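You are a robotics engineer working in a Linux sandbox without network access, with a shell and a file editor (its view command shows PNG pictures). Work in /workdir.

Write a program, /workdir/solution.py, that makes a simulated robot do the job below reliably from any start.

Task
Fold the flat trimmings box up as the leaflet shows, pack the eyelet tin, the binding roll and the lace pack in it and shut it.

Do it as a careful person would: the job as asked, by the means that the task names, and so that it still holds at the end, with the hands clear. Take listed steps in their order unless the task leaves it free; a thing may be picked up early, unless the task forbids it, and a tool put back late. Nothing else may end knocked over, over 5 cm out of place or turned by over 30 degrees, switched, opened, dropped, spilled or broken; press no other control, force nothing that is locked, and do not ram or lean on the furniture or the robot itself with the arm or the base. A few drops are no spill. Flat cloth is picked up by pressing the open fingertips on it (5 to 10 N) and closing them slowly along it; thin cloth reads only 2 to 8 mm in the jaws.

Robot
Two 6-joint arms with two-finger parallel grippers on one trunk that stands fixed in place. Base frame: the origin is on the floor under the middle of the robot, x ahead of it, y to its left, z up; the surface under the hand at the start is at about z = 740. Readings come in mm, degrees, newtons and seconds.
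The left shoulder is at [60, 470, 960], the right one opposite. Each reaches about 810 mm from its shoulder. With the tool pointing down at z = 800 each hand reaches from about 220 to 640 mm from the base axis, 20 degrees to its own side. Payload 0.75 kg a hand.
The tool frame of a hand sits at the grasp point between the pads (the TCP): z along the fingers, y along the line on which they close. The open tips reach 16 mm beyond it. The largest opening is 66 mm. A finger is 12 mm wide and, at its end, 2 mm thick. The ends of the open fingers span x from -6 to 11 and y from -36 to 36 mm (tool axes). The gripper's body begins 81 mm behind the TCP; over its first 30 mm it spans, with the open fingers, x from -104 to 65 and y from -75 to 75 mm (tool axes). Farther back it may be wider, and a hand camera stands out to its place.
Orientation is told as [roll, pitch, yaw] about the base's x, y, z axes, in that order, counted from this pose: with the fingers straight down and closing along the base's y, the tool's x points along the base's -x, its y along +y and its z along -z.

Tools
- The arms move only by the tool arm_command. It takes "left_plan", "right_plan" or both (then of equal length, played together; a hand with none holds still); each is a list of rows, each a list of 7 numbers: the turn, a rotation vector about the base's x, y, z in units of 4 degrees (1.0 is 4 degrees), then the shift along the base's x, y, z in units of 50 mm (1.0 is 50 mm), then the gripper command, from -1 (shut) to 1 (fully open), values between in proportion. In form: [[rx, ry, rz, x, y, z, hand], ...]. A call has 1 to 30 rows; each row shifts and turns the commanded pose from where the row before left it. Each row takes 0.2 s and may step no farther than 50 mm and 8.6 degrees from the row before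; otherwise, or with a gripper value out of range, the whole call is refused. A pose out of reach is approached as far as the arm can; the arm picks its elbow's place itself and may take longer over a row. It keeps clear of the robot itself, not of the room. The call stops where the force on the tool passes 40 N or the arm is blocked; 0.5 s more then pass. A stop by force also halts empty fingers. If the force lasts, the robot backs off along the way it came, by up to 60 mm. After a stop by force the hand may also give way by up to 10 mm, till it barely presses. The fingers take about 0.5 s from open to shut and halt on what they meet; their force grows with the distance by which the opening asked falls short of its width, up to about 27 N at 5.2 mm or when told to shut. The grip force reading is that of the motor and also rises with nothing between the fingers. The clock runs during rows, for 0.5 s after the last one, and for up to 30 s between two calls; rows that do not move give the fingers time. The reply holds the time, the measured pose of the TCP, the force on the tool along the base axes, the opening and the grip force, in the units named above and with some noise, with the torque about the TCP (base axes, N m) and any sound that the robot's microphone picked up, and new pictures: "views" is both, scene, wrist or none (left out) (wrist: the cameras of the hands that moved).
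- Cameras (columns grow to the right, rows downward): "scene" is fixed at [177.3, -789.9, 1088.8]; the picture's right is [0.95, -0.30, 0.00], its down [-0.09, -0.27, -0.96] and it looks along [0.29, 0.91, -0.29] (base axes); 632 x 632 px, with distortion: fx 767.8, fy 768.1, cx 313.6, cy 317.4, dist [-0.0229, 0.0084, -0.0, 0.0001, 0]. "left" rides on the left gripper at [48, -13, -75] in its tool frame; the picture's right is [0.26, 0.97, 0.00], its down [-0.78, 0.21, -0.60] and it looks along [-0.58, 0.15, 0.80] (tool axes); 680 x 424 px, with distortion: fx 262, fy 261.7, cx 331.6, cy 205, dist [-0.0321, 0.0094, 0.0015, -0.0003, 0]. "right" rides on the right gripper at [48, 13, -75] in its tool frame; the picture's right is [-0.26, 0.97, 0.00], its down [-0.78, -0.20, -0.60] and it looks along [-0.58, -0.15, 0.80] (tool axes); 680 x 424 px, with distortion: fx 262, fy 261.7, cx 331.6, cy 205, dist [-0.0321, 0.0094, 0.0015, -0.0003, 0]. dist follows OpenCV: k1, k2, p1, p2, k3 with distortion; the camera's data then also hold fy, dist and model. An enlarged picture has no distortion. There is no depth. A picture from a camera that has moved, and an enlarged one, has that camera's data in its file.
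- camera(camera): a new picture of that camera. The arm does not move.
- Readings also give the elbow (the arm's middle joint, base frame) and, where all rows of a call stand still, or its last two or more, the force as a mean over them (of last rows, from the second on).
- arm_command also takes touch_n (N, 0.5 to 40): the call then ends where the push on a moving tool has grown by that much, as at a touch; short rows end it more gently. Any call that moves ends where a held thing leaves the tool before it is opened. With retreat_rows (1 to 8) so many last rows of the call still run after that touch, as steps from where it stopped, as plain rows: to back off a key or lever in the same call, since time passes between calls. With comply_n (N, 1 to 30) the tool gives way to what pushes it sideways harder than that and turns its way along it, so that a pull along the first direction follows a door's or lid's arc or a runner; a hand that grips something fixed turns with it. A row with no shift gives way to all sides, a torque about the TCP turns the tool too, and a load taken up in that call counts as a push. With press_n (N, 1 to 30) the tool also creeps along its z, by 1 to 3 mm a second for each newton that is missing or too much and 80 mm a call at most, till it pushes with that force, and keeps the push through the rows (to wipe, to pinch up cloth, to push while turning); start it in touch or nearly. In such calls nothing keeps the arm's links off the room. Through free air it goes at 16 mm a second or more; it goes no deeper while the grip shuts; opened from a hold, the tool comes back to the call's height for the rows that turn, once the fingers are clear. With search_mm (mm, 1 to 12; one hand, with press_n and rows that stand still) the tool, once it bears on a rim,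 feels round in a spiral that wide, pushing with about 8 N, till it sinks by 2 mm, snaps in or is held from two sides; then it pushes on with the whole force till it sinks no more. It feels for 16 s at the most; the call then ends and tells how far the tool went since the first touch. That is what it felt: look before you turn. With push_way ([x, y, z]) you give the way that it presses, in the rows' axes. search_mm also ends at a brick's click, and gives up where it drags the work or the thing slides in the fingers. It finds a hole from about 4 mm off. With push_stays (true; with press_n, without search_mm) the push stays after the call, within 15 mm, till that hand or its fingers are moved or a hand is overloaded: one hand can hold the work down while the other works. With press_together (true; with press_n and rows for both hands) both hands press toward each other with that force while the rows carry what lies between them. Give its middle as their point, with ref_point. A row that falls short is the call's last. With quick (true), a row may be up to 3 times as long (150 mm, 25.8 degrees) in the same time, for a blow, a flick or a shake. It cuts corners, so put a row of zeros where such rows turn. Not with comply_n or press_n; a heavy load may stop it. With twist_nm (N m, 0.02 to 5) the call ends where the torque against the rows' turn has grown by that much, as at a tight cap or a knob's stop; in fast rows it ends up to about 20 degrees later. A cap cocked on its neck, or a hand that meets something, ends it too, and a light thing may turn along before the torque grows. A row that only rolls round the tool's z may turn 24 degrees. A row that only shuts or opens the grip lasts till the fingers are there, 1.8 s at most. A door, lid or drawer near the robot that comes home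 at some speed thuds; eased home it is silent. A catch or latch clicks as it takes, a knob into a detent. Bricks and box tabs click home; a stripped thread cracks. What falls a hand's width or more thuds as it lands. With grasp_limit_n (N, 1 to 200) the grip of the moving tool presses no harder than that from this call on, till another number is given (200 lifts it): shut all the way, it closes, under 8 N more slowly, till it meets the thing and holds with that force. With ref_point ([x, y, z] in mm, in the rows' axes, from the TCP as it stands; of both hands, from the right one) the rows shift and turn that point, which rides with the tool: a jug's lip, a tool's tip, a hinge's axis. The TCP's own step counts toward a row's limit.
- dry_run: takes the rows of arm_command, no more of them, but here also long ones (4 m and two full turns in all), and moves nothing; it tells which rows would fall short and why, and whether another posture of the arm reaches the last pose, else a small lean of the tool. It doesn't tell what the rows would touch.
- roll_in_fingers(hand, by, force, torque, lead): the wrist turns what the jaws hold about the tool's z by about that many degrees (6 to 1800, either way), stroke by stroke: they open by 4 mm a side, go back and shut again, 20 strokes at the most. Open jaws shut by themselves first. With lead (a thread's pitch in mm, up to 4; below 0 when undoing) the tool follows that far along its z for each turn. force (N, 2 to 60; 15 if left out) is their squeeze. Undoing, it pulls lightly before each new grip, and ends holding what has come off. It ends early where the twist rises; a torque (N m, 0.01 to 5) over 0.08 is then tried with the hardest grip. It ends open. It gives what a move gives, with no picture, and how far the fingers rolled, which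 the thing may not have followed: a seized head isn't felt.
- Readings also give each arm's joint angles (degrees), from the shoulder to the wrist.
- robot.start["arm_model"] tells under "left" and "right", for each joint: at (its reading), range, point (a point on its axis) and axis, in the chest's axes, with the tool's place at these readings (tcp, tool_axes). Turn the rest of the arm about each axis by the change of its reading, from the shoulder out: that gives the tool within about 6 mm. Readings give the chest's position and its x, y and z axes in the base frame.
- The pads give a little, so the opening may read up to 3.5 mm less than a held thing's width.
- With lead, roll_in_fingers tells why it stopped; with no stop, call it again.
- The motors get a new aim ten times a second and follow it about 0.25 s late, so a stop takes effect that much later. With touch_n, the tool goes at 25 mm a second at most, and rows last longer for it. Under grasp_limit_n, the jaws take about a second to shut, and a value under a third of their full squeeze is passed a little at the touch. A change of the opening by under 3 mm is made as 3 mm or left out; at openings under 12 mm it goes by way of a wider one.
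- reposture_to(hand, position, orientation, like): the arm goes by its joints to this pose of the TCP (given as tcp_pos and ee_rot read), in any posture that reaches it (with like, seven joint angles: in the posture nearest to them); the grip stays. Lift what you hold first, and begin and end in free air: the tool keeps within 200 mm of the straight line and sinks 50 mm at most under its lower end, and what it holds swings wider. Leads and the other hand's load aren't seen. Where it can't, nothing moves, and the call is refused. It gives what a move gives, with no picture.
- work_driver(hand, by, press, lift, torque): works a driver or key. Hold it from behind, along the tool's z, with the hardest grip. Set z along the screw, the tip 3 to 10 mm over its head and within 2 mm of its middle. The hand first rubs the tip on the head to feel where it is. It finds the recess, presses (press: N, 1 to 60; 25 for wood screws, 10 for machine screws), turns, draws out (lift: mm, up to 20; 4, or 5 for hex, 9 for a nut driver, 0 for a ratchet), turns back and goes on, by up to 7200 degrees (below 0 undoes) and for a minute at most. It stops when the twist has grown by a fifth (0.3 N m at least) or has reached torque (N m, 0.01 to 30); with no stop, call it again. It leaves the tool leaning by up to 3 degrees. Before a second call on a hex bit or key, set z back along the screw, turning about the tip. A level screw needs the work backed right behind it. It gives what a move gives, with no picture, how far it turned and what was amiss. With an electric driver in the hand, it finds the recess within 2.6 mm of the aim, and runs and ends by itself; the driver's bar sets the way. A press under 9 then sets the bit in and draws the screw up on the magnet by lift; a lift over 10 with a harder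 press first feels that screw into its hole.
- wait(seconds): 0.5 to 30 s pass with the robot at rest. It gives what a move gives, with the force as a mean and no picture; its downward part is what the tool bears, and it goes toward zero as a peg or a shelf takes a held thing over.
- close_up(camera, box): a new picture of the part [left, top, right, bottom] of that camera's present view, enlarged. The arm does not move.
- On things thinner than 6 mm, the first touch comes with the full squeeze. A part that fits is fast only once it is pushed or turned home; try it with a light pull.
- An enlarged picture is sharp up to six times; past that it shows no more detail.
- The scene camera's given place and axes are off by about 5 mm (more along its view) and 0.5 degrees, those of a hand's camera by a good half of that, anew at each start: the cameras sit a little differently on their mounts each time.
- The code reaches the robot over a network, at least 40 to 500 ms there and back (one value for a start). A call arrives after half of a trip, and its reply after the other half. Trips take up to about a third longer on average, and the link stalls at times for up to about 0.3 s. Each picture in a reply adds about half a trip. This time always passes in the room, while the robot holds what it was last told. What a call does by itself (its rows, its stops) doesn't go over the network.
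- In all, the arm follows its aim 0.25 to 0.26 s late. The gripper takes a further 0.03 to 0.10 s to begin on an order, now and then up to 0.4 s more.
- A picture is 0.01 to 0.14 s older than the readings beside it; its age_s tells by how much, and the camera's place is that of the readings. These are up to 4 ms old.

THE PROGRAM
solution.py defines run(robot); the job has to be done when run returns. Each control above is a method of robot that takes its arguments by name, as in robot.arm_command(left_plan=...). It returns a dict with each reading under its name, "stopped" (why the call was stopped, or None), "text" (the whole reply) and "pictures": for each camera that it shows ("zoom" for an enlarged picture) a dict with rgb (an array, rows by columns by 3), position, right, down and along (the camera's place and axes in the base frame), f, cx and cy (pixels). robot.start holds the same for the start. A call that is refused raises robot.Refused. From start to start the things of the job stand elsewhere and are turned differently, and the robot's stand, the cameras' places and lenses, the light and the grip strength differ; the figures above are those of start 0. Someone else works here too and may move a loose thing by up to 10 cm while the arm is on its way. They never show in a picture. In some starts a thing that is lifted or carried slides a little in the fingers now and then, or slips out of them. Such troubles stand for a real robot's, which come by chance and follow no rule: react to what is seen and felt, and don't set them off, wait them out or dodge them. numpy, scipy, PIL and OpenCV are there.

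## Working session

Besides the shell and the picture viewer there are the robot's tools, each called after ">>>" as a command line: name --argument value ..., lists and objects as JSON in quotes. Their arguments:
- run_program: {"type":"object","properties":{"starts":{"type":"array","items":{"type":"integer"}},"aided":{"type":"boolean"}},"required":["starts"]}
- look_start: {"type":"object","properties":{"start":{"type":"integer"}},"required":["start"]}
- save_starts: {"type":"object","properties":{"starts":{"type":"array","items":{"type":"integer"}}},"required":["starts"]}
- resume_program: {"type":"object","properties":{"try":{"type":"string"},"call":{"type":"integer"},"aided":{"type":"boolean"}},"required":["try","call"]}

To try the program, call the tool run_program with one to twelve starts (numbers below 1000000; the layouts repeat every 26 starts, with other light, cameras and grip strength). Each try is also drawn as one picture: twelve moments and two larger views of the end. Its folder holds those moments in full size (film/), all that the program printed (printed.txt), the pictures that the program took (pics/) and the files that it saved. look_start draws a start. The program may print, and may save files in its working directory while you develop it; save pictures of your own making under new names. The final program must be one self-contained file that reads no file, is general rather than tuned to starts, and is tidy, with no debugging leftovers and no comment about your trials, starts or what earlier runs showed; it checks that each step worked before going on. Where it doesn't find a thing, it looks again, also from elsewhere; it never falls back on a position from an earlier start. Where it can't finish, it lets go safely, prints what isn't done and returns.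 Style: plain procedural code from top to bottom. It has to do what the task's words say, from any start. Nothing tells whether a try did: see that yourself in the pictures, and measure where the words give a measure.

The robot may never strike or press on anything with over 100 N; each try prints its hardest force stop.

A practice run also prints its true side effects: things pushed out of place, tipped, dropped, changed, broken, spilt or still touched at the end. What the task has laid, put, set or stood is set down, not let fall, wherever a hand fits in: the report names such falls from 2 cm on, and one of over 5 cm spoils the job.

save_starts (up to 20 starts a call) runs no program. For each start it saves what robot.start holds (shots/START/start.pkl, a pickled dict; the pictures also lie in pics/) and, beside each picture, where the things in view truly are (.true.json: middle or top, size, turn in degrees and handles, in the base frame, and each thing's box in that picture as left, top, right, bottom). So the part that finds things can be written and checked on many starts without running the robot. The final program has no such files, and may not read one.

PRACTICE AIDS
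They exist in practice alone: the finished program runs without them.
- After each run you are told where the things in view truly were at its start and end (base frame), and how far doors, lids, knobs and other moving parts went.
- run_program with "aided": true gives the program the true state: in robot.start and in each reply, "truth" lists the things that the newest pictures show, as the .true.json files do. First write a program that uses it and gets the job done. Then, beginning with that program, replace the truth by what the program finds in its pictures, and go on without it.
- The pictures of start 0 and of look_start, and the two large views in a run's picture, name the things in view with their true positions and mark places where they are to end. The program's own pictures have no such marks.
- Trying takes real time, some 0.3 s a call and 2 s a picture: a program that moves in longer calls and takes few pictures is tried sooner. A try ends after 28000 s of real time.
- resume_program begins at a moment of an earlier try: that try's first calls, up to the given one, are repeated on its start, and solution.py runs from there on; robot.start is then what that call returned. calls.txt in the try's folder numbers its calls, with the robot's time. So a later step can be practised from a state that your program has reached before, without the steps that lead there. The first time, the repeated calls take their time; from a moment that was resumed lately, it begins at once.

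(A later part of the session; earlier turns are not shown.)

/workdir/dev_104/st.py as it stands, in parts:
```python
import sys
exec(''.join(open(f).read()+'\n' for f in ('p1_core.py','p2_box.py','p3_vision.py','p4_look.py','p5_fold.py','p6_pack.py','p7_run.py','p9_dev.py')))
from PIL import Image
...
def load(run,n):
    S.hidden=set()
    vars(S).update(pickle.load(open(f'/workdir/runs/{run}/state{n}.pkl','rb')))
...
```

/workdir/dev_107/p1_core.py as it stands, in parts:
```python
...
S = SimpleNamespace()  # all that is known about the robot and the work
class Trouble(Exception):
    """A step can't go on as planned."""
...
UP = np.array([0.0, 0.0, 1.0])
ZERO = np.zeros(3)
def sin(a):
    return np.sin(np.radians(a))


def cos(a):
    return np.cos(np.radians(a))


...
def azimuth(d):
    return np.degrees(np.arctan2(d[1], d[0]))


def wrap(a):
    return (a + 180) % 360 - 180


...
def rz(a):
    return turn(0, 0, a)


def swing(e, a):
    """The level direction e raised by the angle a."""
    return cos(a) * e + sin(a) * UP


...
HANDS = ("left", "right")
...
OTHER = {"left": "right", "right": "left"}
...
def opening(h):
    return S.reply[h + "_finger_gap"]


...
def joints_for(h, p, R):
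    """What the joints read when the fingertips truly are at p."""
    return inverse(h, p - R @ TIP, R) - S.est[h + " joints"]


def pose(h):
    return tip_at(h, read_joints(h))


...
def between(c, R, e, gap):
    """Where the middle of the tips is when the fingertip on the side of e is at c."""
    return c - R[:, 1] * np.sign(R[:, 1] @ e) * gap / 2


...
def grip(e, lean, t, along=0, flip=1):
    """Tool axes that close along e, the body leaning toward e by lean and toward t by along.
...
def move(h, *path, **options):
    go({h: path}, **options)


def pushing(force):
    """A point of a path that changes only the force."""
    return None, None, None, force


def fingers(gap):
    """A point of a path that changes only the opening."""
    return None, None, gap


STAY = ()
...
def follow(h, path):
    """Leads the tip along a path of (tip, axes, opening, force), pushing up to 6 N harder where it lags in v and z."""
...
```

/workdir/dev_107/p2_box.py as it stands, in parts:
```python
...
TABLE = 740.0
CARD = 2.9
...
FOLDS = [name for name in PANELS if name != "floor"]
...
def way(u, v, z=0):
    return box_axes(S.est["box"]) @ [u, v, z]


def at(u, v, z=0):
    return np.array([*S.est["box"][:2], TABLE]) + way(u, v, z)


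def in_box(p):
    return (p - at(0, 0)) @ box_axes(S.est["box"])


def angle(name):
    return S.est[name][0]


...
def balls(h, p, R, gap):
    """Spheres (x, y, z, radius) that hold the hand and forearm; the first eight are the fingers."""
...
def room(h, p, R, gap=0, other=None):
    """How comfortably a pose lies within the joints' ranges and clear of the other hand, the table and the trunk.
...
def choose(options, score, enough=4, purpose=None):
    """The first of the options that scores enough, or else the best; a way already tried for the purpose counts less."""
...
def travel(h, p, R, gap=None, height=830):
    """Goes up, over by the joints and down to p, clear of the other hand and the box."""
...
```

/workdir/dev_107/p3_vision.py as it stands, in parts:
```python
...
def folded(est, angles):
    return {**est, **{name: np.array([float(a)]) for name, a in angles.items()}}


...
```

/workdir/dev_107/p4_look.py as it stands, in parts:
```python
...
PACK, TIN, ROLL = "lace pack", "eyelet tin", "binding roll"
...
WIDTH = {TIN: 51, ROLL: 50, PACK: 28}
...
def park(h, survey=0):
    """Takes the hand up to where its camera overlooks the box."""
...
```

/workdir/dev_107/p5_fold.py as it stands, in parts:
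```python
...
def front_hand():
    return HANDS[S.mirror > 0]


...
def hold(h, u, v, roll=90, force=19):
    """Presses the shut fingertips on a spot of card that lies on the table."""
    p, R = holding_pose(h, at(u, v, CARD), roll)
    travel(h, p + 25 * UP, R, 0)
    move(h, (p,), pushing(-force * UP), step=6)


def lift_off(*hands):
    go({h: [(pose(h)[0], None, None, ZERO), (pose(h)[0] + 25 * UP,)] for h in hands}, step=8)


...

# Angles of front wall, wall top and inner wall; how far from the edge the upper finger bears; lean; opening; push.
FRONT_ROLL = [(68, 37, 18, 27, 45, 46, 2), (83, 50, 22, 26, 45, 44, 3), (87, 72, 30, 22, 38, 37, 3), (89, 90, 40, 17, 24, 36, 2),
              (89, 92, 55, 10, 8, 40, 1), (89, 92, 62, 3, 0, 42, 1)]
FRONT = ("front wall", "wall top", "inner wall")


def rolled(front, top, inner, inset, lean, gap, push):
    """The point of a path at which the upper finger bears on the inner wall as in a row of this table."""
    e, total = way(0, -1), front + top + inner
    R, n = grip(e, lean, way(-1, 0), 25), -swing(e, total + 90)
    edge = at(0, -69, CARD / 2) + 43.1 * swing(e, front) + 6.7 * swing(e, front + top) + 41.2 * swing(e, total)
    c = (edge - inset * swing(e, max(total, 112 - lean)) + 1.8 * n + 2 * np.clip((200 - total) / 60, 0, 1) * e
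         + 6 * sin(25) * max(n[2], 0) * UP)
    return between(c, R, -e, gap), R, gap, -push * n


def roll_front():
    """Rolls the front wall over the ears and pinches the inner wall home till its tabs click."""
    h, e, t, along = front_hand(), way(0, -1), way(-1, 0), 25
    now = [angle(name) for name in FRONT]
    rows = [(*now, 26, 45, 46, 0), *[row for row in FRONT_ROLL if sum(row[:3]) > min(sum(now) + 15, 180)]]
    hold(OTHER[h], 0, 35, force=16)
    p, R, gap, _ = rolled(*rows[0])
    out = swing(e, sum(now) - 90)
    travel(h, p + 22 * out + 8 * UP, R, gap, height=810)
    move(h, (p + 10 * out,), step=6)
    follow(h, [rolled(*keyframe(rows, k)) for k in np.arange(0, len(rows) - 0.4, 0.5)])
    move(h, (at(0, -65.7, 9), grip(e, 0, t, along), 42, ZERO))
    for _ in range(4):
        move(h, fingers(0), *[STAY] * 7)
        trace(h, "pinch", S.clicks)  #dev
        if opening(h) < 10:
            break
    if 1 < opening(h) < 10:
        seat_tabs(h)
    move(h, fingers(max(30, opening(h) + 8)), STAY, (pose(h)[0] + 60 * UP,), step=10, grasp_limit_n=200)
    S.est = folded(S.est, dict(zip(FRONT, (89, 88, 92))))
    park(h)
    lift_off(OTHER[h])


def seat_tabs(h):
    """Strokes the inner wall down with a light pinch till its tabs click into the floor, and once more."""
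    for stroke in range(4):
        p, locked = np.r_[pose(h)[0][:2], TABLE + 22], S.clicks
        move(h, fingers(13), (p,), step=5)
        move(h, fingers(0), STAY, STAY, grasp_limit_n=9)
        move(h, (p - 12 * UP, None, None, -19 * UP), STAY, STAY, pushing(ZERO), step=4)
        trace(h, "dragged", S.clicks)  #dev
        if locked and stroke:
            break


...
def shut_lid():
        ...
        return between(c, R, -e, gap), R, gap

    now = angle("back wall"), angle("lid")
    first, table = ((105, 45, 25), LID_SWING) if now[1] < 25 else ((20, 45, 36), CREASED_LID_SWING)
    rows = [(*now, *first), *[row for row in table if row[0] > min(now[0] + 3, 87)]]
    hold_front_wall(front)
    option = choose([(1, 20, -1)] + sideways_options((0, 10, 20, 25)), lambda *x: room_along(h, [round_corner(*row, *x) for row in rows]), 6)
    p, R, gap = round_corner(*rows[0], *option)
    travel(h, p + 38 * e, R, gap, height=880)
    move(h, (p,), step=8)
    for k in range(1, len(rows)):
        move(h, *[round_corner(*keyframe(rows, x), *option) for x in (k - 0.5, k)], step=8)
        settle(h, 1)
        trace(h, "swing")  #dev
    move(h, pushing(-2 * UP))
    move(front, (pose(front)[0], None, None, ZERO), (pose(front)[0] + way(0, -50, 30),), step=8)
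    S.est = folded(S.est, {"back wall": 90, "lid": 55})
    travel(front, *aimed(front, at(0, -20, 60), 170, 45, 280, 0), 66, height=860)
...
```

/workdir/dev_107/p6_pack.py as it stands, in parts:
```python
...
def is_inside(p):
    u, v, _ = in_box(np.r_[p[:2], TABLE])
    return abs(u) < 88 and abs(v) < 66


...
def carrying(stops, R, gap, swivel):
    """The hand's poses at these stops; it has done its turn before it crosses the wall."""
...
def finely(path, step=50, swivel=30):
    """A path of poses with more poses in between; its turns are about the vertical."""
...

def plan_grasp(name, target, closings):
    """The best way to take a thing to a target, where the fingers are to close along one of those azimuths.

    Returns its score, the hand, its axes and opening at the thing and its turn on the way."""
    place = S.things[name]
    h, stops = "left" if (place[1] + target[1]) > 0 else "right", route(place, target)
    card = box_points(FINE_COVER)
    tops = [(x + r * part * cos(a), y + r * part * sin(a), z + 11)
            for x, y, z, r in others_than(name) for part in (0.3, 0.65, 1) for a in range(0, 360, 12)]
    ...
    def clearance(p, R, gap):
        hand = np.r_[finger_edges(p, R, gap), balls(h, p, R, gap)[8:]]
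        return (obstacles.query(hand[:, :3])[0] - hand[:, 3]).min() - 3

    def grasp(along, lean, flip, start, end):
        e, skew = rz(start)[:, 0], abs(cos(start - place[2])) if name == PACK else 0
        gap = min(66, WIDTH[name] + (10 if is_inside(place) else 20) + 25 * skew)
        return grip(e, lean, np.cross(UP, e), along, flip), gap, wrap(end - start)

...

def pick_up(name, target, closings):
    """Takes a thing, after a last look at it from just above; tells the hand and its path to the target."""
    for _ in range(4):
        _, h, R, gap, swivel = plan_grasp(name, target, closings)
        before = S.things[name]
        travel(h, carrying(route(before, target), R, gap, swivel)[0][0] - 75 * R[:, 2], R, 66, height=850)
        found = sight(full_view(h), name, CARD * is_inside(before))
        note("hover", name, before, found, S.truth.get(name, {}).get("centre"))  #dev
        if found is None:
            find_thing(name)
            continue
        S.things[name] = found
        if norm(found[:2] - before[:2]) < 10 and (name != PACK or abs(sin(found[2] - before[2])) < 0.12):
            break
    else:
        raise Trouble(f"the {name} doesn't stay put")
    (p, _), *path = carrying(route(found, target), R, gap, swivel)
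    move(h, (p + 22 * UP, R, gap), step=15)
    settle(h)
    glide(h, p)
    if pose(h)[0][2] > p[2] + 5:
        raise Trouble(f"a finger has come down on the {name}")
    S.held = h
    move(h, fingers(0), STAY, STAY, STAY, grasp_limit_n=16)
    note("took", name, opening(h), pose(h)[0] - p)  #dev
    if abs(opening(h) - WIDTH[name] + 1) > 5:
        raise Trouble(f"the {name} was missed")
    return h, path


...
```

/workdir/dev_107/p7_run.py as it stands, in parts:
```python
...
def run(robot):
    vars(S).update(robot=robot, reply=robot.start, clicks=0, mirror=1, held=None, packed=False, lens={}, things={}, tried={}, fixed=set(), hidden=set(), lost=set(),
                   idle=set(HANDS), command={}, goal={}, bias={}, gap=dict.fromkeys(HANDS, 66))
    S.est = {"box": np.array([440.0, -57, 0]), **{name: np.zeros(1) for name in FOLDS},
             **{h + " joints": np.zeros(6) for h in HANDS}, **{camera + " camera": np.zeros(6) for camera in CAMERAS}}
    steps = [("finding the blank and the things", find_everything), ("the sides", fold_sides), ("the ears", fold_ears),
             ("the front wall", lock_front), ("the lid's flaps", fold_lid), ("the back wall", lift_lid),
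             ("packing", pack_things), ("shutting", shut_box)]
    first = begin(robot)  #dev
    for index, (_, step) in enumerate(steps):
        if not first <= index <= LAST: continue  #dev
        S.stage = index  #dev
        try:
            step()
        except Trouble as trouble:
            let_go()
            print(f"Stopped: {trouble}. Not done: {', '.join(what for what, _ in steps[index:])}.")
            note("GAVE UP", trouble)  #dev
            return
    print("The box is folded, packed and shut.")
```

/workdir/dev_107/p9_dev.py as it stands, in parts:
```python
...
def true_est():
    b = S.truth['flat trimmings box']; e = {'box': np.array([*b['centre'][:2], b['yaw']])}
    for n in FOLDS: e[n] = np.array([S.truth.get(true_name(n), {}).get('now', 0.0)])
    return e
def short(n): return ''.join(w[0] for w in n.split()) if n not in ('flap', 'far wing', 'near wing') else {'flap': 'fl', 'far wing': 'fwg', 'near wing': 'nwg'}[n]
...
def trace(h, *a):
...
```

```bash
cd /workdir/runs; awk '$1>=650 && $1<=694' 107_start65/log.txt | cut -c1-150; cd ../dev; cat > /tmp/a.py <<'E'
exec(open('st.py').read())
import glob
for s in (55,57,58,60,64,65,66,67):
    run=f'107_start{s}'; L=open(f'/workdir/runs/{run}/log.txt').read().split('\n')
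    ns=sorted(int(f.split('state')[-1][:-4]) for f in glob.glob(f'/workdir/runs/{run}/state*.pkl'))
    n0=[int(l.split()[0]) for l in L if '== shut' in l][0]
    for n in (max(k for k in ns if k<=n0),ns[-1]):
        load(run,n); t=true_est()
        print(s,n,' '.join('%s=%.0f'%(short(k),t[k][0]) for k in FOLDS), [ (in_box(np.array(S.truth[k]['centre']))+in_box(np.r_[S.est['box'][:2],TABLE])-in_box(np.r_[t['box'][:2],TABLE])).round()[:2] for k in WIDTH] if n<=n0 else '')
E
python3 /tmp/a.py; grep -n "" /workdir/runs/107_start64/calls.txt | sed -n '733p'; ls /workdir/runs/107_start64/film /workdir/runs/107_start65/film; sed -n '816p' /workdir/runs/107_start65/calls.txt
```

```text
655 see agree 0.75 [422.4 -25.2 30.1] [5.4 -0.2 0.1]
655 == raise the back wall
657 choose (-1 20 1) 3.4
669 doubts (lid)
669 see agree 0.71 [423.8 -23.8 30. ] [5.8 -0.8 0. ] bw=15 l=13 fl=60/55 fbe=85
669 == raise the back wall
681 see agree 0.84 [425.1 -27.2 29.8] [5.1 -0.2 -0.2] bw=41 l=29 fl=66 fbe=89
684 == pack the eyelet tin
684 choose (20 0 1 -40.2 79.8) -1.4
684 grasp eyelet tin (20 0 1 -40.2 79.8) -1.4
684 aside eyelet tin [537. 286.8 68.5] [480 290 0] 57.1
684 grasp eyelet tin (0 0 1 -180 -180) 7.1
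686 hover eyelet tin [537. 286.8 68.5] [535.9 286.8 75.9] (531.0 287.0 748.0)
694 took eyelet tin 50.2 [0.3 -0.8 0.1]
55 685 fw=89 wt=87 iw=92 bw=38 l=0 fl=58 ns=89 nbe=84 nfe=90 nwg=96 fs=90 fbe=86 ffe=90 fwg=96 [array([38., 24.]), array([-33.,  25.]), array([  3., -24.])]
55 795 fw=89 wt=87 iw=92 bw=87 l=95 fl=84 ns=90 nbe=89 nfe=90 nwg=91 fs=90 fbe=89 ffe=90 fwg=92 
57 918 fw=89 wt=85 iw=94 bw=39 l=0 fl=59 ns=89 nbe=88 nfe=90 nwg=96 fs=91 fbe=89 ffe=90 fwg=97 [array([ 38., -22.]), array([-35., -22.]), array([10., 25.])]
57 977 fw=89 wt=88 iw=91 bw=87 l=88 fl=90 ns=89 nbe=89 nfe=90 nwg=96 fs=91 fbe=89 ffe=90 fwg=97 
58 749 fw=89 wt=81 iw=98 bw=39 l=1 fl=58 ns=90 nbe=87 nfe=90 nwg=98 fs=91 fbe=91 ffe=90 fwg=96 [array([ 36., -22.]), array([-34., -24.]), array([ 4., 26.])]
58 801 fw=89 wt=87 iw=92 bw=87 l=93 fl=87 ns=90 nbe=91 nfe=90 nwg=98 fs=91 fbe=91 ffe=90 fwg=96 
60 796 fw=89 wt=83 iw=96 bw=39 l=0 fl=60 ns=90 nbe=88 nfe=90 nwg=98 fs=91 fbe=92 ffe=90 fwg=98 [array([ 35., -21.]), array([-35., -21.]), array([ 9., 26.])]
60 847 fw=89 wt=92 iw=87 bw=87 l=92 fl=87 ns=90 nbe=92 nfe=90 nwg=98 fs=91 fbe=90 ffe=90 fwg=98 
64 693 fw=89 wt=88 iw=91 bw=37 l=0 fl=58 ns=89 nbe=87 nfe=90 nwg=94 fs=90 fbe=85 ffe=90 fwg=97 [array([33., 26.]), array([-36.,  28.]), array([  2., -24.])]
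64 856 fw=89 wt=94 iw=85 bw=87 l=94 fl=86 ns=90 nbe=89 nfe=90 nwg=90 fs=90 fbe=89 ffe=90 fwg=92 
65 808 fw=89 wt=85 iw=94 bw=39 l=28 fl=67 ns=90 nbe=86 nfe=90 nwg=96 fs=89 fbe=84 ffe=90 fwg=98 [array([35., 19.]), array([-33.,  23.]), array([  4., -24.])]
65 914 fw=89 wt=91 iw=88 bw=87 l=95 fl=84 ns=90 nbe=89 nfe=90 nwg=91 fs=91 fbe=89 ffe=90 fwg=97 
66 760 fw=89 wt=84 iw=95 bw=38 l=0 fl=58 ns=89 nbe=84 nfe=90 nwg=98 fs=90 fbe=88 ffe=90 fwg=94 [array([36., 21.]), array([-35.,  22.]), array([  0., -25.])]
66 815 fw=89 wt=86 iw=93 bw=87 l=94 fl=85 ns=90 nbe=90 nfe=90 nwg=98 fs=90 fbe=89 ffe=90 fwg=94 
67 746 fw=89 wt=86 iw=93 bw=36 l=5 fl=58 ns=89 nbe=84 nfe=90 nwg=98 fs=89 fbe=84 ffe=90 fwg=96 [array([34., 23.]), array([-35.,  24.]), array([ -3., -25.])]
67 800 fw=89 wt=87 iw=92 bw=87 l=94 fl=86 ns=90 nbe=89 nfe=90 nwg=98 fs=90 fbe=89 ffe=90 fwg=96 
733:733 1433.5 s arm_command
/workdir/runs/107_start64/film:
00_0s.png
01_53s.png
02_106s.png
03_166s.png
04_261s.png
05_414s.png
06_647s.png
07_796s.png
08_981s.png
09_1178s.png
10_1412s.png
11_1661s.png

/workdir/runs/107_start65/film:
00_0s.png
01_50s.png
02_119s.png
03_177s.png
04_293s.png
05_455s.png
06_665s.png
07_819s.png
08_1000s.png
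09_1204s.png
10_1443s.png
11_1743s.png
816 1565.2 s arm_command
```

```bash
cd /workdir/runs; awk '/== lock the front/{p=1} p' 107_start54/log.txt | cut -c1-130 | awk '$1>=385' | head -75; echo; echo 64;  awk '/== lock the front/{p=1} /near wing up/{p=0} p' 107_start64/log.txt | cut -c1-130 | awk '$1>=355' | head -50
```

```text
386 see agree 0.87 [396. 23.7 156. ] [-2. 3.7 1. ] wt=41/54 iw=27/13
386 == lock the front wall
392 l top [ 1 -74 69] [ 1 -72 69] err [1 -6 -4] g 2.0
399 see agree 0.82 [395.2 23.3 156.3] [-1.8 3.3 0.3] fw=38 wt=34/40 iw=14/7
399 == lock the front wall
404 l [0 0 2] [ 1 -143 14] [ 1 -111 46] err [1 -1 -3] g 45.9
405 l [0 0 3] [ 0 -127 23] [ 0 -95 55] err [0 0 -3] g 45.9
406 l [0 1 3] [ 1 -108 29] [ 1 -76 62] err [1 3 0] g 45.9
407 l [0 1 3] [ 2 -100 30] [ 2 -68 63] err [2 1 1] g 45.9
408 l [0 0 3] [ 2 -91 27] [ 3 -61 57] err [2 -2 -2] g 42.8
409 l [0 0 3] [ 2 -84 28] [ 3 -54 55] err [3 -3 0] g 39.8
410 l [0 -1 2] [ 4 -81 27] [ 4 -51 50] err [4 -5 2] g 37.4
411 l [-1 -2 0] [ 5 -79 28] [ 5 -48 46] err [5 -5 5] g 36.4
412 l [-1 -2 -2] [ 6 -76 22] [ 6 -43 37] err [6 0 4] g 36.0
413 l [0 -1 -1] [-1 -74 13] [-1 -37 24] err [-1 6 -3] g 39.1
414 l [0 0 0] [-1 -75 15] [-1 -36 21] err [-1 9 -1] g 38.8
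415 l [0 0 3] [ 0 -92 8] [ 1 -50 11] err [1 -7 -6] g 41.8
416 l [0 -1 4] [ 4 -93 9] [ 5 -51 9] err [4 -7 -3] g 42.2
417 l [-1 -1 3] [ 3 -89 13] [ 4 -47 13] err [4 -3 1] g 41.8
419 l pinch 0 [ 3 -89 8] [ 4 -60 8] err [3 -9 -1] g 29.2
420 l pinch 0 [ 2 -89 8] [ 3 -60 8] err [3 -9 -1] g 28.9
421 l pinch 0 [ 3 -88 8] [ 4 -59 8] err [3 -8 -1] g 28.9
422 l pinch 0 [ 3 -88 9] [ 4 -59 9] err [4 -8 0] g 28.9
429 see agree 0.86 [396.5 24. 156.1] [-1.5 3. 1.1] fw=44 wt=48 iw=36
429 == lock the front wall
434 l [0 0 1] [ 1 -127 17] [ 1 -94 50] err [1 -1 -3] g 45.9
435 l [0 0 2] [ 1 -106 26] [ 1 -74 59] err [1 3 -1] g 45.9
436 l [0 1 2] [ 1 -89 28] [ 1 -57 60] err [1 1 0] g 45.9
437 l [0 0 3] [ 2 -85 25] [ 1 -55 52] err [2 -3 -3] g 40.5
438 l [0 -1 3] [ 4 -83 25] [ 5 -55 48] err [4 -8 0] g 36.4
439 l [-1 -2 0] [ 7 -83 28] [ 7 -52 47] err [7 -8 6] g 36.4
440 l [-1 -3 -5] [ 9 -80 28] [ 9 -46 44] err [9 -3 10] g 37.1
441 l [-1 -2 -6] [ 9 -80 31] [10 -44 42] err [10 -1 15] g 37.1
441 TROUBLE the card has jammed
448 see agree 0.85 [396.4 23. 155.8] [-1.6 3. 0.8] wt=48/52 iw=45/40
448 == lock the front wall
453 l [0 0 1] [ 0 -126 17] [ 0 -94 49] err [0 -2 -2] g 45.9
454 l [0 0 2] [ 1 -106 24] [ 0 -74 57] err [0 2 -2] g 45.9
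455 l [0 0 3] [-1 -87 27] [-1 -56 57] err [-1 2 -2] g 43.2
456 l [0 0 4] [ 1 -84 26] [ 1 -54 53] err [1 -3 -2] g 40.5
457 l [0 -1 3] [ 4 -82 26] [ 4 -53 49] err [4 -7 1] g 36.0
458 l [-1 -2 1] [ 6 -80 27] [ 7 -49 46] err [7 -6 5] g 36.7
459 l [-1 -2 -3] [ 8 -78 26] [ 9 -44 42] err [8 -1 9] g 37.4
460 l [-1 -2 -6] [ 9 -77 28] [10 -41 39] err [10 2 12] g 37.4
461 l [0 -1 -6] [10 -77 31] [11 -38 38] err [11 6 16] g 40.5
461 TROUBLE the card has jammed
468 see agree 0.85 [395.5 21.2 155.6] [-1.5 3.2 0.6] wt=44/48 iw=44/40
468 == lock the front wall
473 l [0 0 1] [ 0 -126 17] [ 0 -94 50] err [0 -1 -3] g 45.9
474 l [0 0 2] [ 2 -106 26] [ 1 -74 58] err [1 2 -1] g 45.6
475 l [0 1 3] [-2 -88 26] [-2 -55 58] err [-2 2 -2] g 45.6
476 l [0 0 4] [ 0 -85 25] [ 0 -54 52] err [0 -3 -3] g 41.1
477 l [0 -1 3] [ 4 -82 27] [ 4 -54 49] err [4 -7 1] g 35.4
478 l [-1 -2 1] [ 6 -81 28] [ 6 -50 47] err [6 -6 6] g 36.0
479 l [-1 -2 -4] [ 9 -78 27] [10 -44 43] err [10 -2 10] g 37.1
480 l [-1 -2 -6] [10 -78 30] [11 -43 41] err [10 1 14] g 36.7
480 TROUBLE the card has jammed
487 see agree 0.85 [395.2 19.9 155.4] [-0.8 2.9 0.4] wt=42/48 iw=43/37
487 == lock the front wall
492 l [0 0 1] [ 2 -126 18] [ 2 -93 50] err [2 0 -3] g 46.2
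493 l [0 0 3] [ 0 -109 24] [ 1 -77 56] err [0 -1 -3] g 45.9
494 l [0 1 4] [ 0 -86 27] [ 0 -56 57] err [0 3 -2] g 43.2
495 l [0 0 5] [ 2 -85 26] [ 2 -54 53] err [2 -3 -2] g 40.5
496 l [0 -1 4] [ 4 -82 26] [ 5 -54 48] err [4 -7 1] g 35.7
497 l [-1 -2 1] [ 6 -81 28] [ 6 -51 47] err [6 -7 6] g 36.0
498 l [-1 -2 -3] [ 8 -78 27] [ 9 -45 43] err [9 -2 9] g 37.1
499 l [-1 -2 -6] [10 -78 29] [10 -43 40] err [10 1 13] g 36.7
499 TROUBLE the card has jammed
506 see agree 0.84 [394.7 18.6 155.3] [-1.3 3.6 0.3] wt=43/50 iw=45/38
506 == lock the front wall
511 l [0 0 1] [ 1 -126 18] [ 1 -93 51] err [1 0 -2] g 45.9
512 l [0 0 2] [ 1 -107 23] [ 1 -75 55] err [1 1 -4] g 45.6
513 l [0 1 3] [ 1 -87 27] [ 1 -55 59] err [1 3 -1] g 45.9
514 l [0 0 4] [ 2 -85 26] [ 2 -54 53] err [2 -3 -2] g 40.8
515 l [0 -1 3] [ 5 -83 26] [ 5 -53 49] err [5 -7 0] g 37.4

64
357 see agree 0.90 [396.8 -22.2 24.1] [-4.2 -3.2 0.1] wt=39/56 iw=26/10
357 == lock the front wall
363 r top [ 1 -73 72] [ 1 -75 72] err [1 -6 -1] g 2.0
370 doubts (wall top)
370 see agree 0.84 [395.9 -22. 23.7] [-4.1 -3. -0.3] fw=37 wt=30/42 iw=18/6
370 == lock the front wall
375 r [0 0 1] [ -1 -113 47] [ -1 -145 14] err [-1 -1 -2] g 45.9
376 r [0 0 1] [-1 -96 57] [ -2 -128 25] err [-1 0 0] g 45.9
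377 r [0 0 1] [ 1 -76 63] [ 1 -109 30] err [1 3 1] g 45.9
378 r [0 0 1] [ 0 -69 62] [ 0 -102 30] err [0 -1 0] g 45.9
379 r [0 0 1] [ 0 -63 58] [ 0 -93 28] err [0 -4 -1] g 42.8
380 r [0 1 1] [ 1 -56 55] [ 0 -86 29] err [1 -4 0] g 39.8
381 r [-1 2 0] [ 1 -51 48] [ 1 -80 25] err [1 -5 0] g 37.1
382 r [-1 2 -2] [ 2 -47 46] [ 2 -79 27] err [2 -4 5] g 37.1
383 r [-1 2 -5] [ 4 -43 41] [ 4 -77 25] err [4 0 8] g 37.4
384 r [-1 1 -6] [ 5 -41 40] [ 5 -76 29] err [5 3 12] g 37.1
384 TROUBLE the card has jammed
391 see agree 0.87 [395.5 -21. 23.7] [-4.5 -3. -0.3] fw=43 wt=44/55 iw=25/12
391 == lock the front wall
396 r [0 0 0] [ -1 -101 53] [ -1 -133 20] err [-1 -1 0] g 45.9
397 r [0 0 0] [ 0 -79 61] [ 0 -112 29] err [0 0 1] g 45.9
398 r [0 1 0] [-1 -61 58] [-1 -91 28] err [-1 -2 -1] g 42.8
399 r [0 1 1] [ 0 -54 53] [ 0 -84 27] err [0 -2 -2] g 39.8
400 r [-1 1 0] [ 1 -49 49] [ 1 -79 27] err [1 -3 1] g 37.1
401 r [-1 1 -1] [ 2 -44 44] [ 2 -76 25] err [2 -1 3] g 37.1
402 r [-1 2 -3] [ 4 -43 38] [ 3 -77 22] err [3 0 4] g 37.4
403 r [-1 1 -4] [ 3 -41 29] [ 3 -77 18] err [3 2 2] g 37.1
404 r [0 1 -4] [ 0 -39 22] [ 0 -79 16] err [0 5 1] g 40.5
405 r [0 0 -4] [ 0 -41 18] [ 0 -82 14] err [0 3 1] g 40.5
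406 r [0 0 -4] [-1 -44 11] [-1 -84 11] err [-1 1 -1] g 40.5
407 r [0 0 -3] [-1 -43 11] [-1 -84 11] err [-1 1 -1] g 40.8
409 r pinch 0 [ 0 -62 10] [ 0 -70 10] err [0 -1 1] g 8.2
412 r dragged 2 [-3 -62 7] [-3 -71 7] err [-3 0 -3] g 8.8
415 r dragged 2 [-4 -62 10] [-4 -71 10] err [-2 0 0] g 8.8
422 see agree 0.82 [395.2 -20.5 23.8] [-3.8 -2.5 -0.2] fw=88 wt=78/89 iw=92 ffe=82/90
```

```bash
cd /workdir/dev; cat > /tmp/a.py <<'E'
exec(open('st.py').read())
import glob,os,re
for run in sorted(glob.glob('/workdir/runs/107_*')+glob.glob('/workdir/runs/104_*')):
    if not os.path.isdir(run): continue
    run=os.path.basename(run); L=open(f'/workdir/runs/{run}/log.txt').read().split('\n')
    ns=sorted(int(f.split('state')[-1][:-4]) for f in glob.glob(f'/workdir/runs/{run}/state*.pkl'))
    idx=[i for i,l in enumerate(L) if '== lock' in l]
    for a,b in zip(idx,idx[1:]+[len(L)]):
        n=max(k for k in ns if k<=int(L[a].split()[0])); load(run,n); t=true_est()
        if angle('front wall')<35: continue
        seg=L[a:b]; seg=seg[:([i for i,l in enumerate(seg) if ' see ' in l]+[len(seg)])[0]]
        zl=[int(re.search(r'err \[(.*?)\]',l).group(1).split()[2]) for l in seg if 'err' in l and 'pinch' not in l and 'drag' not in l]
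        print(run,S.mirror,n,' '.join('%s=%.0f'%(short(k),t[k][0]) for k in (*FRONT,'near side','far side','near front ear','far front ear')),'zlag',max(zl+[0]),'JAM' if any('TROUBLE' in l for l in seg) else '', [l.split()[-1] for l in seg if 'pinch' in l])
E
python3 /tmp/a.py
```

```text
104_start27 -1 465 fw=40 wt=38 iw=5 ns=85 fs=0 nfe=84 ffe=87 zlag 7  ['8.0']
104_start28 -1 440 fw=37 wt=45 iw=2 ns=84 fs=0 nfe=87 ffe=86 zlag 20 JAM []
104_start28 -1 467 fw=47 wt=54 iw=5 ns=85 fs=0 nfe=87 ffe=86 zlag 10  ['8.2']
104_start30 -1 386 fw=38 wt=45 iw=2 ns=84 fs=0 nfe=87 ffe=84 zlag 16 JAM []
104_start30 -1 412 fw=46 wt=58 iw=5 ns=85 fs=0 nfe=87 ffe=84 zlag 21  ['8.2']
104_start31 -1 456 fw=42 wt=44 iw=-0 ns=85 fs=0 nfe=88 ffe=86 zlag 5  ['8.1']
104_start32 -1 368 fw=39 wt=39 iw=6 ns=83 fs=0 nfe=87 ffe=83 zlag 4  ['17.2', '8.4']
104_start33 1 390 fw=40 wt=36 iw=7 ns=84 fs=0 nfe=86 ffe=85 zlag 8  ['16.2', '8.4']
104_start35 -1 405 fw=40 wt=46 iw=0 ns=85 fs=0 nfe=87 ffe=87 zlag 7  ['8.2']
104_start36 -1 470 fw=40 wt=42 iw=3 ns=84 fs=0 nfe=89 ffe=87 zlag 4  ['18.0', '8.5']
104_start37 -1 405 fw=38 wt=48 iw=-1 ns=84 fs=0 nfe=87 ffe=84 zlag 16 JAM []
104_start37 -1 431 fw=45 wt=61 iw=2 ns=85 fs=0 nfe=87 ffe=84 zlag 21 JAM []
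104_start37 -1 458 fw=50 wt=61 iw=4 ns=85 fs=0 nfe=87 ffe=84 zlag 7  ['8.2']
104_start40 1 419 fw=40 wt=48 iw=-1 ns=84 fs=0 nfe=88 ffe=86 zlag 12 JAM []
104_start40 1 444 fw=51 wt=62 iw=2 ns=84 fs=0 nfe=88 ffe=86 zlag 0  []
104_start40 1 573 fw=52 wt=59 iw=1 ns=84 fs=0 nfe=88 ffe=86 zlag 0  []
104_start41 1 411 fw=41 wt=42 iw=1 ns=86 fs=0 nfe=89 ffe=86 zlag 14  ['8.2']
107_start52 1 429 fw=38 wt=38 iw=7 ns=86 fs=0 nfe=86 ffe=86 zlag 2  ['13.3', '8.4']
107_start54 -1 399 fw=38 wt=40 iw=7 ns=86 fs=90 nfe=88 ffe=88 zlag 5  ['29.2', '28.9', '28.9', '28.9']
107_start54 -1 429 fw=45 wt=46 iw=38 ns=87 fs=90 nfe=88 ffe=88 zlag 15 JAM []
107_start54 -1 448 fw=45 wt=52 iw=40 ns=87 fs=92 nfe=88 ffe=88 zlag 16 JAM []
107_start54 -1 468 fw=44 wt=48 iw=40 ns=87 fs=92 nfe=88 ffe=88 zlag 14 JAM []
107_start54 -1 487 fw=44 wt=48 iw=37 ns=87 fs=92 nfe=88 ffe=88 zlag 13 JAM []
107_start54 -1 506 fw=45 wt=50 iw=38 ns=87 fs=92 nfe=88 ffe=88 zlag 9  ['29.2', '29.2', '28.9', '28.9']
107_start54 -1 534 fw=45 wt=46 iw=40 ns=87 fs=92 nfe=88 ffe=88 zlag 14 JAM []
107_start55 1 375 fw=42 wt=38 iw=3 ns=87 fs=90 nfe=88 ffe=86 zlag 4  ['14.7', '8.4']
107_start57 -1 568 fw=40 wt=45 iw=-1 ns=88 fs=0 nfe=88 ffe=86 zlag 8  ['8.1']
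107_start58 -1 439 fw=39 wt=42 iw=4 ns=87 fs=0 nfe=86 ffe=85 zlag 6  ['8.4']
107_start60 -1 452 fw=38 wt=45 iw=1 ns=88 fs=0 nfe=88 ffe=88 zlag 4  ['8.1']
107_start61 -1 444 fw=41 wt=46 iw=-1 ns=88 fs=0 nfe=87 ffe=87 zlag 5  ['8.1']
107_start63 -1 456 fw=41 wt=44 iw=-0 ns=86 fs=0 nfe=86 ffe=83 zlag 11  ['8.1']
107_start64 1 370 fw=37 wt=42 iw=6 ns=86 fs=0 nfe=88 ffe=84 zlag 12 JAM []
107_start64 1 391 fw=44 wt=55 iw=12 ns=87 fs=0 nfe=88 ffe=85 zlag 4  ['8.2']
107_start65 1 439 fw=41 wt=43 iw=-1 ns=87 fs=0 nfe=89 ffe=86 zlag 6  ['8.4']
107_start66 1 451 fw=40 wt=42 iw=3 ns=87 fs=0 nfe=86 ffe=87 zlag 5  ['8.3']
107_start67 1 432 fw=41 wt=40 iw=4 ns=87 fs=89 nfe=87 ffe=86 zlag 6  ['8.4']
```

```bash
cd /workdir/dev; python3 - <<'E'
import re
s=open('p5_fold.py').read()
a=s.index("# Angles of front wall, wall top and inner wall; how far"); b=s.index("def seat_tabs")
new='''FRONT = ("front wall", "wall top", "inner wall")
FRONT_ROLL = [(33, 45), (29, 45), (25, 41), (22, 36), (19, 30), (16, 23), (14, 15), (12, 7), (9, 0)]  # the lower finger's height; lean


def on_inner_wall(front, top, inner, push):
    """The point of a path at which the upper finger bears on the inner wall, at these angles."""
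    e, total = way(0, -1), front + top + inner
    R, n = grip(e, 45, way(-1, 0), 25), -swing(e, total + 90)
    edge = at(0, -69, CARD / 2) + 43.1 * swing(e, front) + 6.7 * swing(e, front + top) + 41.2 * swing(e, total)
    c = edge - 26 * swing(e, max(total, 67)) + 1.8 * n + 2 * e + 6 * sin(25) * max(n[2], 0) * UP
    return between(c, R, -e, 45), R, 45, -push * n


def roll_front():
    """Rolls the front wall over the ears and pinches the inner wall home till its tabs click.

    The lower finger keeps the front wall pressed to the ears, or the inner wall would jam on their top edges."""
    h, e, gap, down = front_hand(), way(0, -1), 32, 4
    now = np.minimum([angle(name) for name in FRONT], (83, 55, 35))
    hold(OTHER[h], 0, 35, force=22)
    p, R, wide, _ = on_inner_wall(*now, 0)
    out = swing(e, sum(now) - 90)
    travel(h, p + 22 * out + 8 * UP, R, wide, height=810)
    move(h, (p + 10 * out,), step=6)
    follow(h, [on_inner_wall(*row) for row in np.linspace([*now, 0], [*np.maximum(now, (83, 48, 20)), 3], 5)])
    for z, lean in FRONT_ROLL:
        R = grip(e, lean, way(-1, 0), 25)
        p = between(at(0, -70.5, z), R, e, gap)
        move(h, (p, R, gap, -6 * e - down * UP), STAY, step=4, swivel=4)
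        lag = pose(h)[0][2] - p[2]
        down = np.clip(down + 0.8 * lag, 0, 14)
        trace(h, down)  #dev
        if lag > 12:
            raise Trouble("the inner wall has jammed")
    for _ in range(4):
        move(h, (at(0, -65.7, 9), None, 0, -2 * e), *[STAY] * 7)
        trace(h, "pinch", S.clicks)  #dev
        if opening(h) < 10:
            break
    move(h, pushing(ZERO))
    if 1 < opening(h) < 10:
        seat_tabs(h)
    move(h, fingers(max(30, opening(h) + 8)), STAY, (pose(h)[0] + 60 * UP,), step=10, grasp_limit_n=200)
    S.est = folded(S.est, dict(zip(FRONT, (89, 88, 92))))
    park(h)
    lift_off(OTHER[h])


'''
s=s[:a]+new+s[b:]
s=s.replace("    travel(h, p + 38 * e, R, gap, height=880)\n","    travel(h, p + (90 - first[0] / 2) * e, R, gap, height=880)\n")
open('p5_fold.py','w').write(s)

s=open('p6_pack.py').read()
a=s.index("    def grasp(along, lean"); b=s.index("def pick_up")
new='''    def grasp(along, flip, start, end):
        e, skew = rz(start)[:, 0], abs(cos(start - place[2])) if name == PACK else 0
        gap = min(66, WIDTH[name] + (10 if is_inside(place) else 20) + 25 * skew)
        return grip(e, 0, np.cross(UP, e), along, flip), gap, wrap(end - start)

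    def score(*option):
        R, gap, swivel = grasp(*option)
        path = carrying(stops, R, gap, swivel)
        worst = min(room(h, *path[1]), room(h, *path[-2]), over_table(h, *path[0]), over_table(h, *path[-1]))
        if worst < -3:
            return worst - 100
        way_there = finely(path[1:])
        jump = abs(np.diff([joints_for(h, *x)[5] for x in way_there])).max()
        worst = min(worst, 90 - jump, *[room(h, *x) for x in way_there], clearance(*path[0], gap))
        if worst < -3:
            return worst - 50
        return min(3, worst, *[clearance(*x, WIDTH[name] + 7) for x in way_there]) - 1.5 * S.tried[name].count(option[0])

    if name == PACK:
        options = [(along, flip, place[2] + side + skew, end) for skew in (0, 12, -12, 24, -24) for along in (0, 10, 20, 25, 30, 38)
                   for side in (90, -90) for flip in (1, -1) for end in closings]
    else:
        options = [(along, flip, end + swivel, end) for along in (0, 10, 20, 30, 38) for swivel in sorted(range(-150, 151, 15), key=abs)
                   for flip in (1, -1) for end in closings]
    option = choose(options, score, 3)
    note("grasp", name, option, score(*option))  #dev
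    return score(*option), h, *grasp(*option)


'''
s=s[:a]+new+s[b:]
s=s.replace('''def plan_grasp(''','''def over_table(h, p, R):
    """How well the hand keeps within the table's ends, beyond which other furniture may stand."""
    _, y, _, radius = balls(h, p, R, 66)[:-4].T
    return min((y - radius).min() - S.ends[0], S.ends[1] - (y + radius).max()) / 4 + 5


def plan_grasp(''')
open('p6_pack.py','w').write(s)
E
cat > /tmp/g.py <<'E'
import sys,time
exec(open('st.py').read())
import glob
def note(*a):
    if a[0]=='grasp': S.last=a[2]
def first(run,tag):
    L=open(f'/workdir/runs/{run}/log.txt').read().split('\n'); n=[int(l.split()[0]) for l in L if tag in l][0]
    return max(k for f in glob.glob(f'/workdir/runs/{run}/state*.pkl') if (k:=int(f.split('state')[1][:-4]))<=n)
def trial(run,station,slots,axis,lid=None):
    load(run,first(run,'== pack the')); S.idle=set(HANDS); S.tried={k:[] for k in WIDTH}
    for h in HANDS: S.est[h+' joints']=np.zeros(6)
    x,y,yaw=station; S.est['box']=np.array([x,y*S.mirror,90+(yaw-90)*S.mirror])
    if lid is not None: S.est['lid']=np.array([float(lid)]); S.est['flap']=np.array([64.])
    S.things={TIN:np.array([450,330,0.]),ROLL:np.array([540,300,0.]),PACK:np.array([450,-320,0.])}; S.ends=[-430,430]
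    out=[]
    for name,(u,v) in slots.items():
        across=[axis+90] if name==PACK else [0,20,-20,35,-35,50,-50]
        closings=[azimuth(way(cos(k),sin(k)))+side for k in ([axis+90] if name==PACK else [ (90 if S.mirror<0 else 0)+a for a in across]) for side in (0,180)]
        sc=plan_grasp(name,at(u,v),closings)[0]
        out.append((name[:4],round(sc,1),S.last[0],round(wrap(S.last[3]-azimuth(way(1,0))))))
        S.things[name]=np.r_[at(u,v)[:2],0]
    print(run[-2:],S.mirror,'lid',round(angle('lid')),station,list(slots.values()),axis,out,flush=True)
exec(sys.argv[1])
E
cat > /tmp/j1.py <<'E'
A={TIN:(35,-23),ROLL:(-35,-23),PACK:(0,25)}
B={TIN:(47,-18),ROLL:(-47,-18),PACK:(0,12)}
for st in ((420,-25,30),(410,10,30),(400,45,30)):
    trial('107_start58',st,A,0); trial('107_start58',st,B,90)
for st in ((420,-25,30),(400,45,30),(400,70,30)):
    trial('107_start58',st,A,0,47); trial('107_start58',st,B,90,47)
E
cat > /tmp/j2.py <<'E'
A={TIN:(35,23),ROLL:(-35,23),PACK:(0,-25)}
C={TIN:(35,-20),ROLL:(-35,-20),PACK:(0,28)}
for lid in (0,47):
  for st in ((420,-25,30),(410,10,30),(400,45,30),(400,70,30)):
    trial('107_start55',st,A,0,lid)
    if lid: trial('107_start55',st,C,0,lid)
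E
(timeout 1500 python3 -u /tmp/g.py "$(cat /tmp/j1.py)" > /tmp/j1.out 2>&1 &) ; (timeout 1500 python3 -u /tmp/g.py "$(cat /tmp/j2.py)" > /tmp/j2.out 2>&1 &); 
cat x3.py; sed -i 's/tried={},/tried={name: [] for name in WIDTH},/' p7_run.py
echo 'RESUME=[("107_start54",399,3),("094_start14",384,3)]; VERBOSE=2' > x3.py; ./build.sh "$(cat x3.py)"; sleep 20; cat /tmp/j1.out /tmp/j2.out
```

```text
RESUME=[("094_start14",384,3),("094_start2",640,7),("094_start4",353,3),("094_start7",672,7)]; VERBOSE=2
2130 ../solution.py
```

>>> resume_program --try "107_start54" --call 399 --aided true

```text
start 54: the program ran to its end; ended at 948 s after 52 calls; force stops 0; side effects: none; picture: runs/108_start54/film.png
truly, at the start (base frame, mm): flat trimmings box middle [368.0, 9.0, 741.0], turned 159.0 degrees; eyelet tin middle [617.0, 252.0, 748.0], turned -89.0 degrees; flat trimmings box inside top [368.0, 7.0, 743.0], turned 159.0 degrees; binding roll middle [412.0, 291.0, 748.0], turned 39.0 degrees; lace pack middle [406.0, -317.0, 748.0], turned -149.0 degrees; flat trimmings box right back ear middle [230.0, -35.0, 741.0], turned to 0.0 degrees (shut 90.0, open 0.0); flat trimmings box back wall middle [336.0, -76.0, 741.0], turned to -0.0 degrees (shut 90.0, open 0.0); flat trimmings box right lid wing middle [208.0, -121.0, 741.0], turned to 0.0 degrees (shut 90.0, open 0.0); flat trimmings box lid middle [305.0, -156.0, 741.0], turned to -0.0 degrees (shut 90.0, open 0.0); flat trimmings box right front ear middle [296.0, 136.0, 741.0], turned to -0.0 degrees (shut 90.0, open 0.0); flat trimmings box right side middle [263.0, 49.0, 741.0], turned to 0.0 degrees (shut 90.0, open 0.0); flat trimmings box wall top middle [410.0, 116.0, 741.0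], turned to -0.0 degrees (shut 90.0, open 0.0); flat trimmings box inner wall middle [419.0, 139.0, 741.0], turned to 0.0 degrees (shut 90.0, open 0.0); flat trimmings box front wall middle [401.0, 93.0, 741.0], turned to -0.0 degrees (shut 90.0, open 0.0); flat trimmings box lid flap middle [275.0, -231.0, 741.0], turned to 0.0 degrees (shut 90.0, open 0.0); flat trimmings box left back ear middle [441.0, -116.0, 741.0], turned to 0.0 degrees (shut 90.0, open 0.0)
truly, at the end (base frame, mm): flat trimmings box middle [398.0, 21.0, 741.0], turned 156.0 degrees; eyelet tin middle [617.0, 252.0, 748.0], turned -89.0 degrees; flat trimmings box inside top [397.0, 20.0, 743.0], turned 156.0 degrees; binding roll middle [412.0, 291.0, 748.0], turned 39.0 degrees; lace pack middle [406.0, -317.0, 748.0], turned -149.0 degrees; flat trimmings box wall top middle [425.0, 81.0, 785.0], turned to 85.9 degrees (shut 90.0, open 0.0); flat trimmings box right front ear middle [366.0, 108.0, 763.0], turned to 89.5 degrees (shut 90.0, open 0.0); flat trimmings box front wall middle [427.0, 84.0, 763.0], turned to 89.3 degrees (shut 90.0, open 0.0); flat trimmings box inner wall middle [424.0, 78.0, 764.0], turned to 93.2 degrees (shut 90.0, open 0.0); flat trimmings box right side middle [314.0, 59.0, 763.0], turned to 89.6 degrees (shut 90.0, open 0.0); flat trimmings box lid flap middle [292.0, -213.0, 742.0], turned to 0.1 degrees (shut 90.0, open 0.0); flat trimmings box left front ear middle [484.0, 55.0, 763.0], turned to 89.5 degrees (shut 90.0, open 0.0); flat trimmings box left lid wing middle [418.0, -184.0, 742.0], turned to 0.1 degrees (shut 90.0, open 0.0); flat trimmings box right back ear middle [308.0, -14.0, 763.0], turned to 80.7 degrees (shut 90.0, open 0.0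); flat trimmings box lid middle [325.0, -139.0, 742.0], turned to -0.2 degrees (shut 90.0, open 0.0); flat trimmings box left side middle [481.0, -16.0, 763.0], turned to 90.2 degrees (shut 90.0, open 0.0)
truly, parts that move: flat trimmings box right back ear turns from 90 (shut) to 0 (open) degrees: 0 at the start, -26.6 to 141.7 on the way, 80.7 at the end; flat trimmings box back wall turns from 90 (shut) to 0 (open) degrees: -0 at the start, -0.3 to 0.5 on the way, 0.1 at the end; flat trimmings box right lid wing turns from 90 (shut) to 0 (open) degrees: 0 at the start, 0 to 0.2 on the way, 0.2 at the end; flat trimmings box lid turns from 90 (shut) to 0 (open) degrees: -0 at the start, -0.3 to 0.2 on the way, -0.2 at the end; flat trimmings box right front ear turns from 90 (shut) to 0 (open) degrees: -0 at the start, -26.7 to 152.8 on the way, 89.5 at the end; flat trimmings box right side turns from 90 (shut) to 0 (open) degrees: 0 at the start, 0 to 145.6 on the way, 89.6 at the end; flat trimmings box wall top turns from 90 (shut) to 0 (open) degrees: -0 at the start, -0 to 105.4 on the way, 85.9 at the end; flat trimmings box inner wall turns from 90 (shut) to 0 (open) degrees: 0 at the start, -0.5 to 109.7 on the way, 93.2 at the end
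The box is folded, packed and shut.
```

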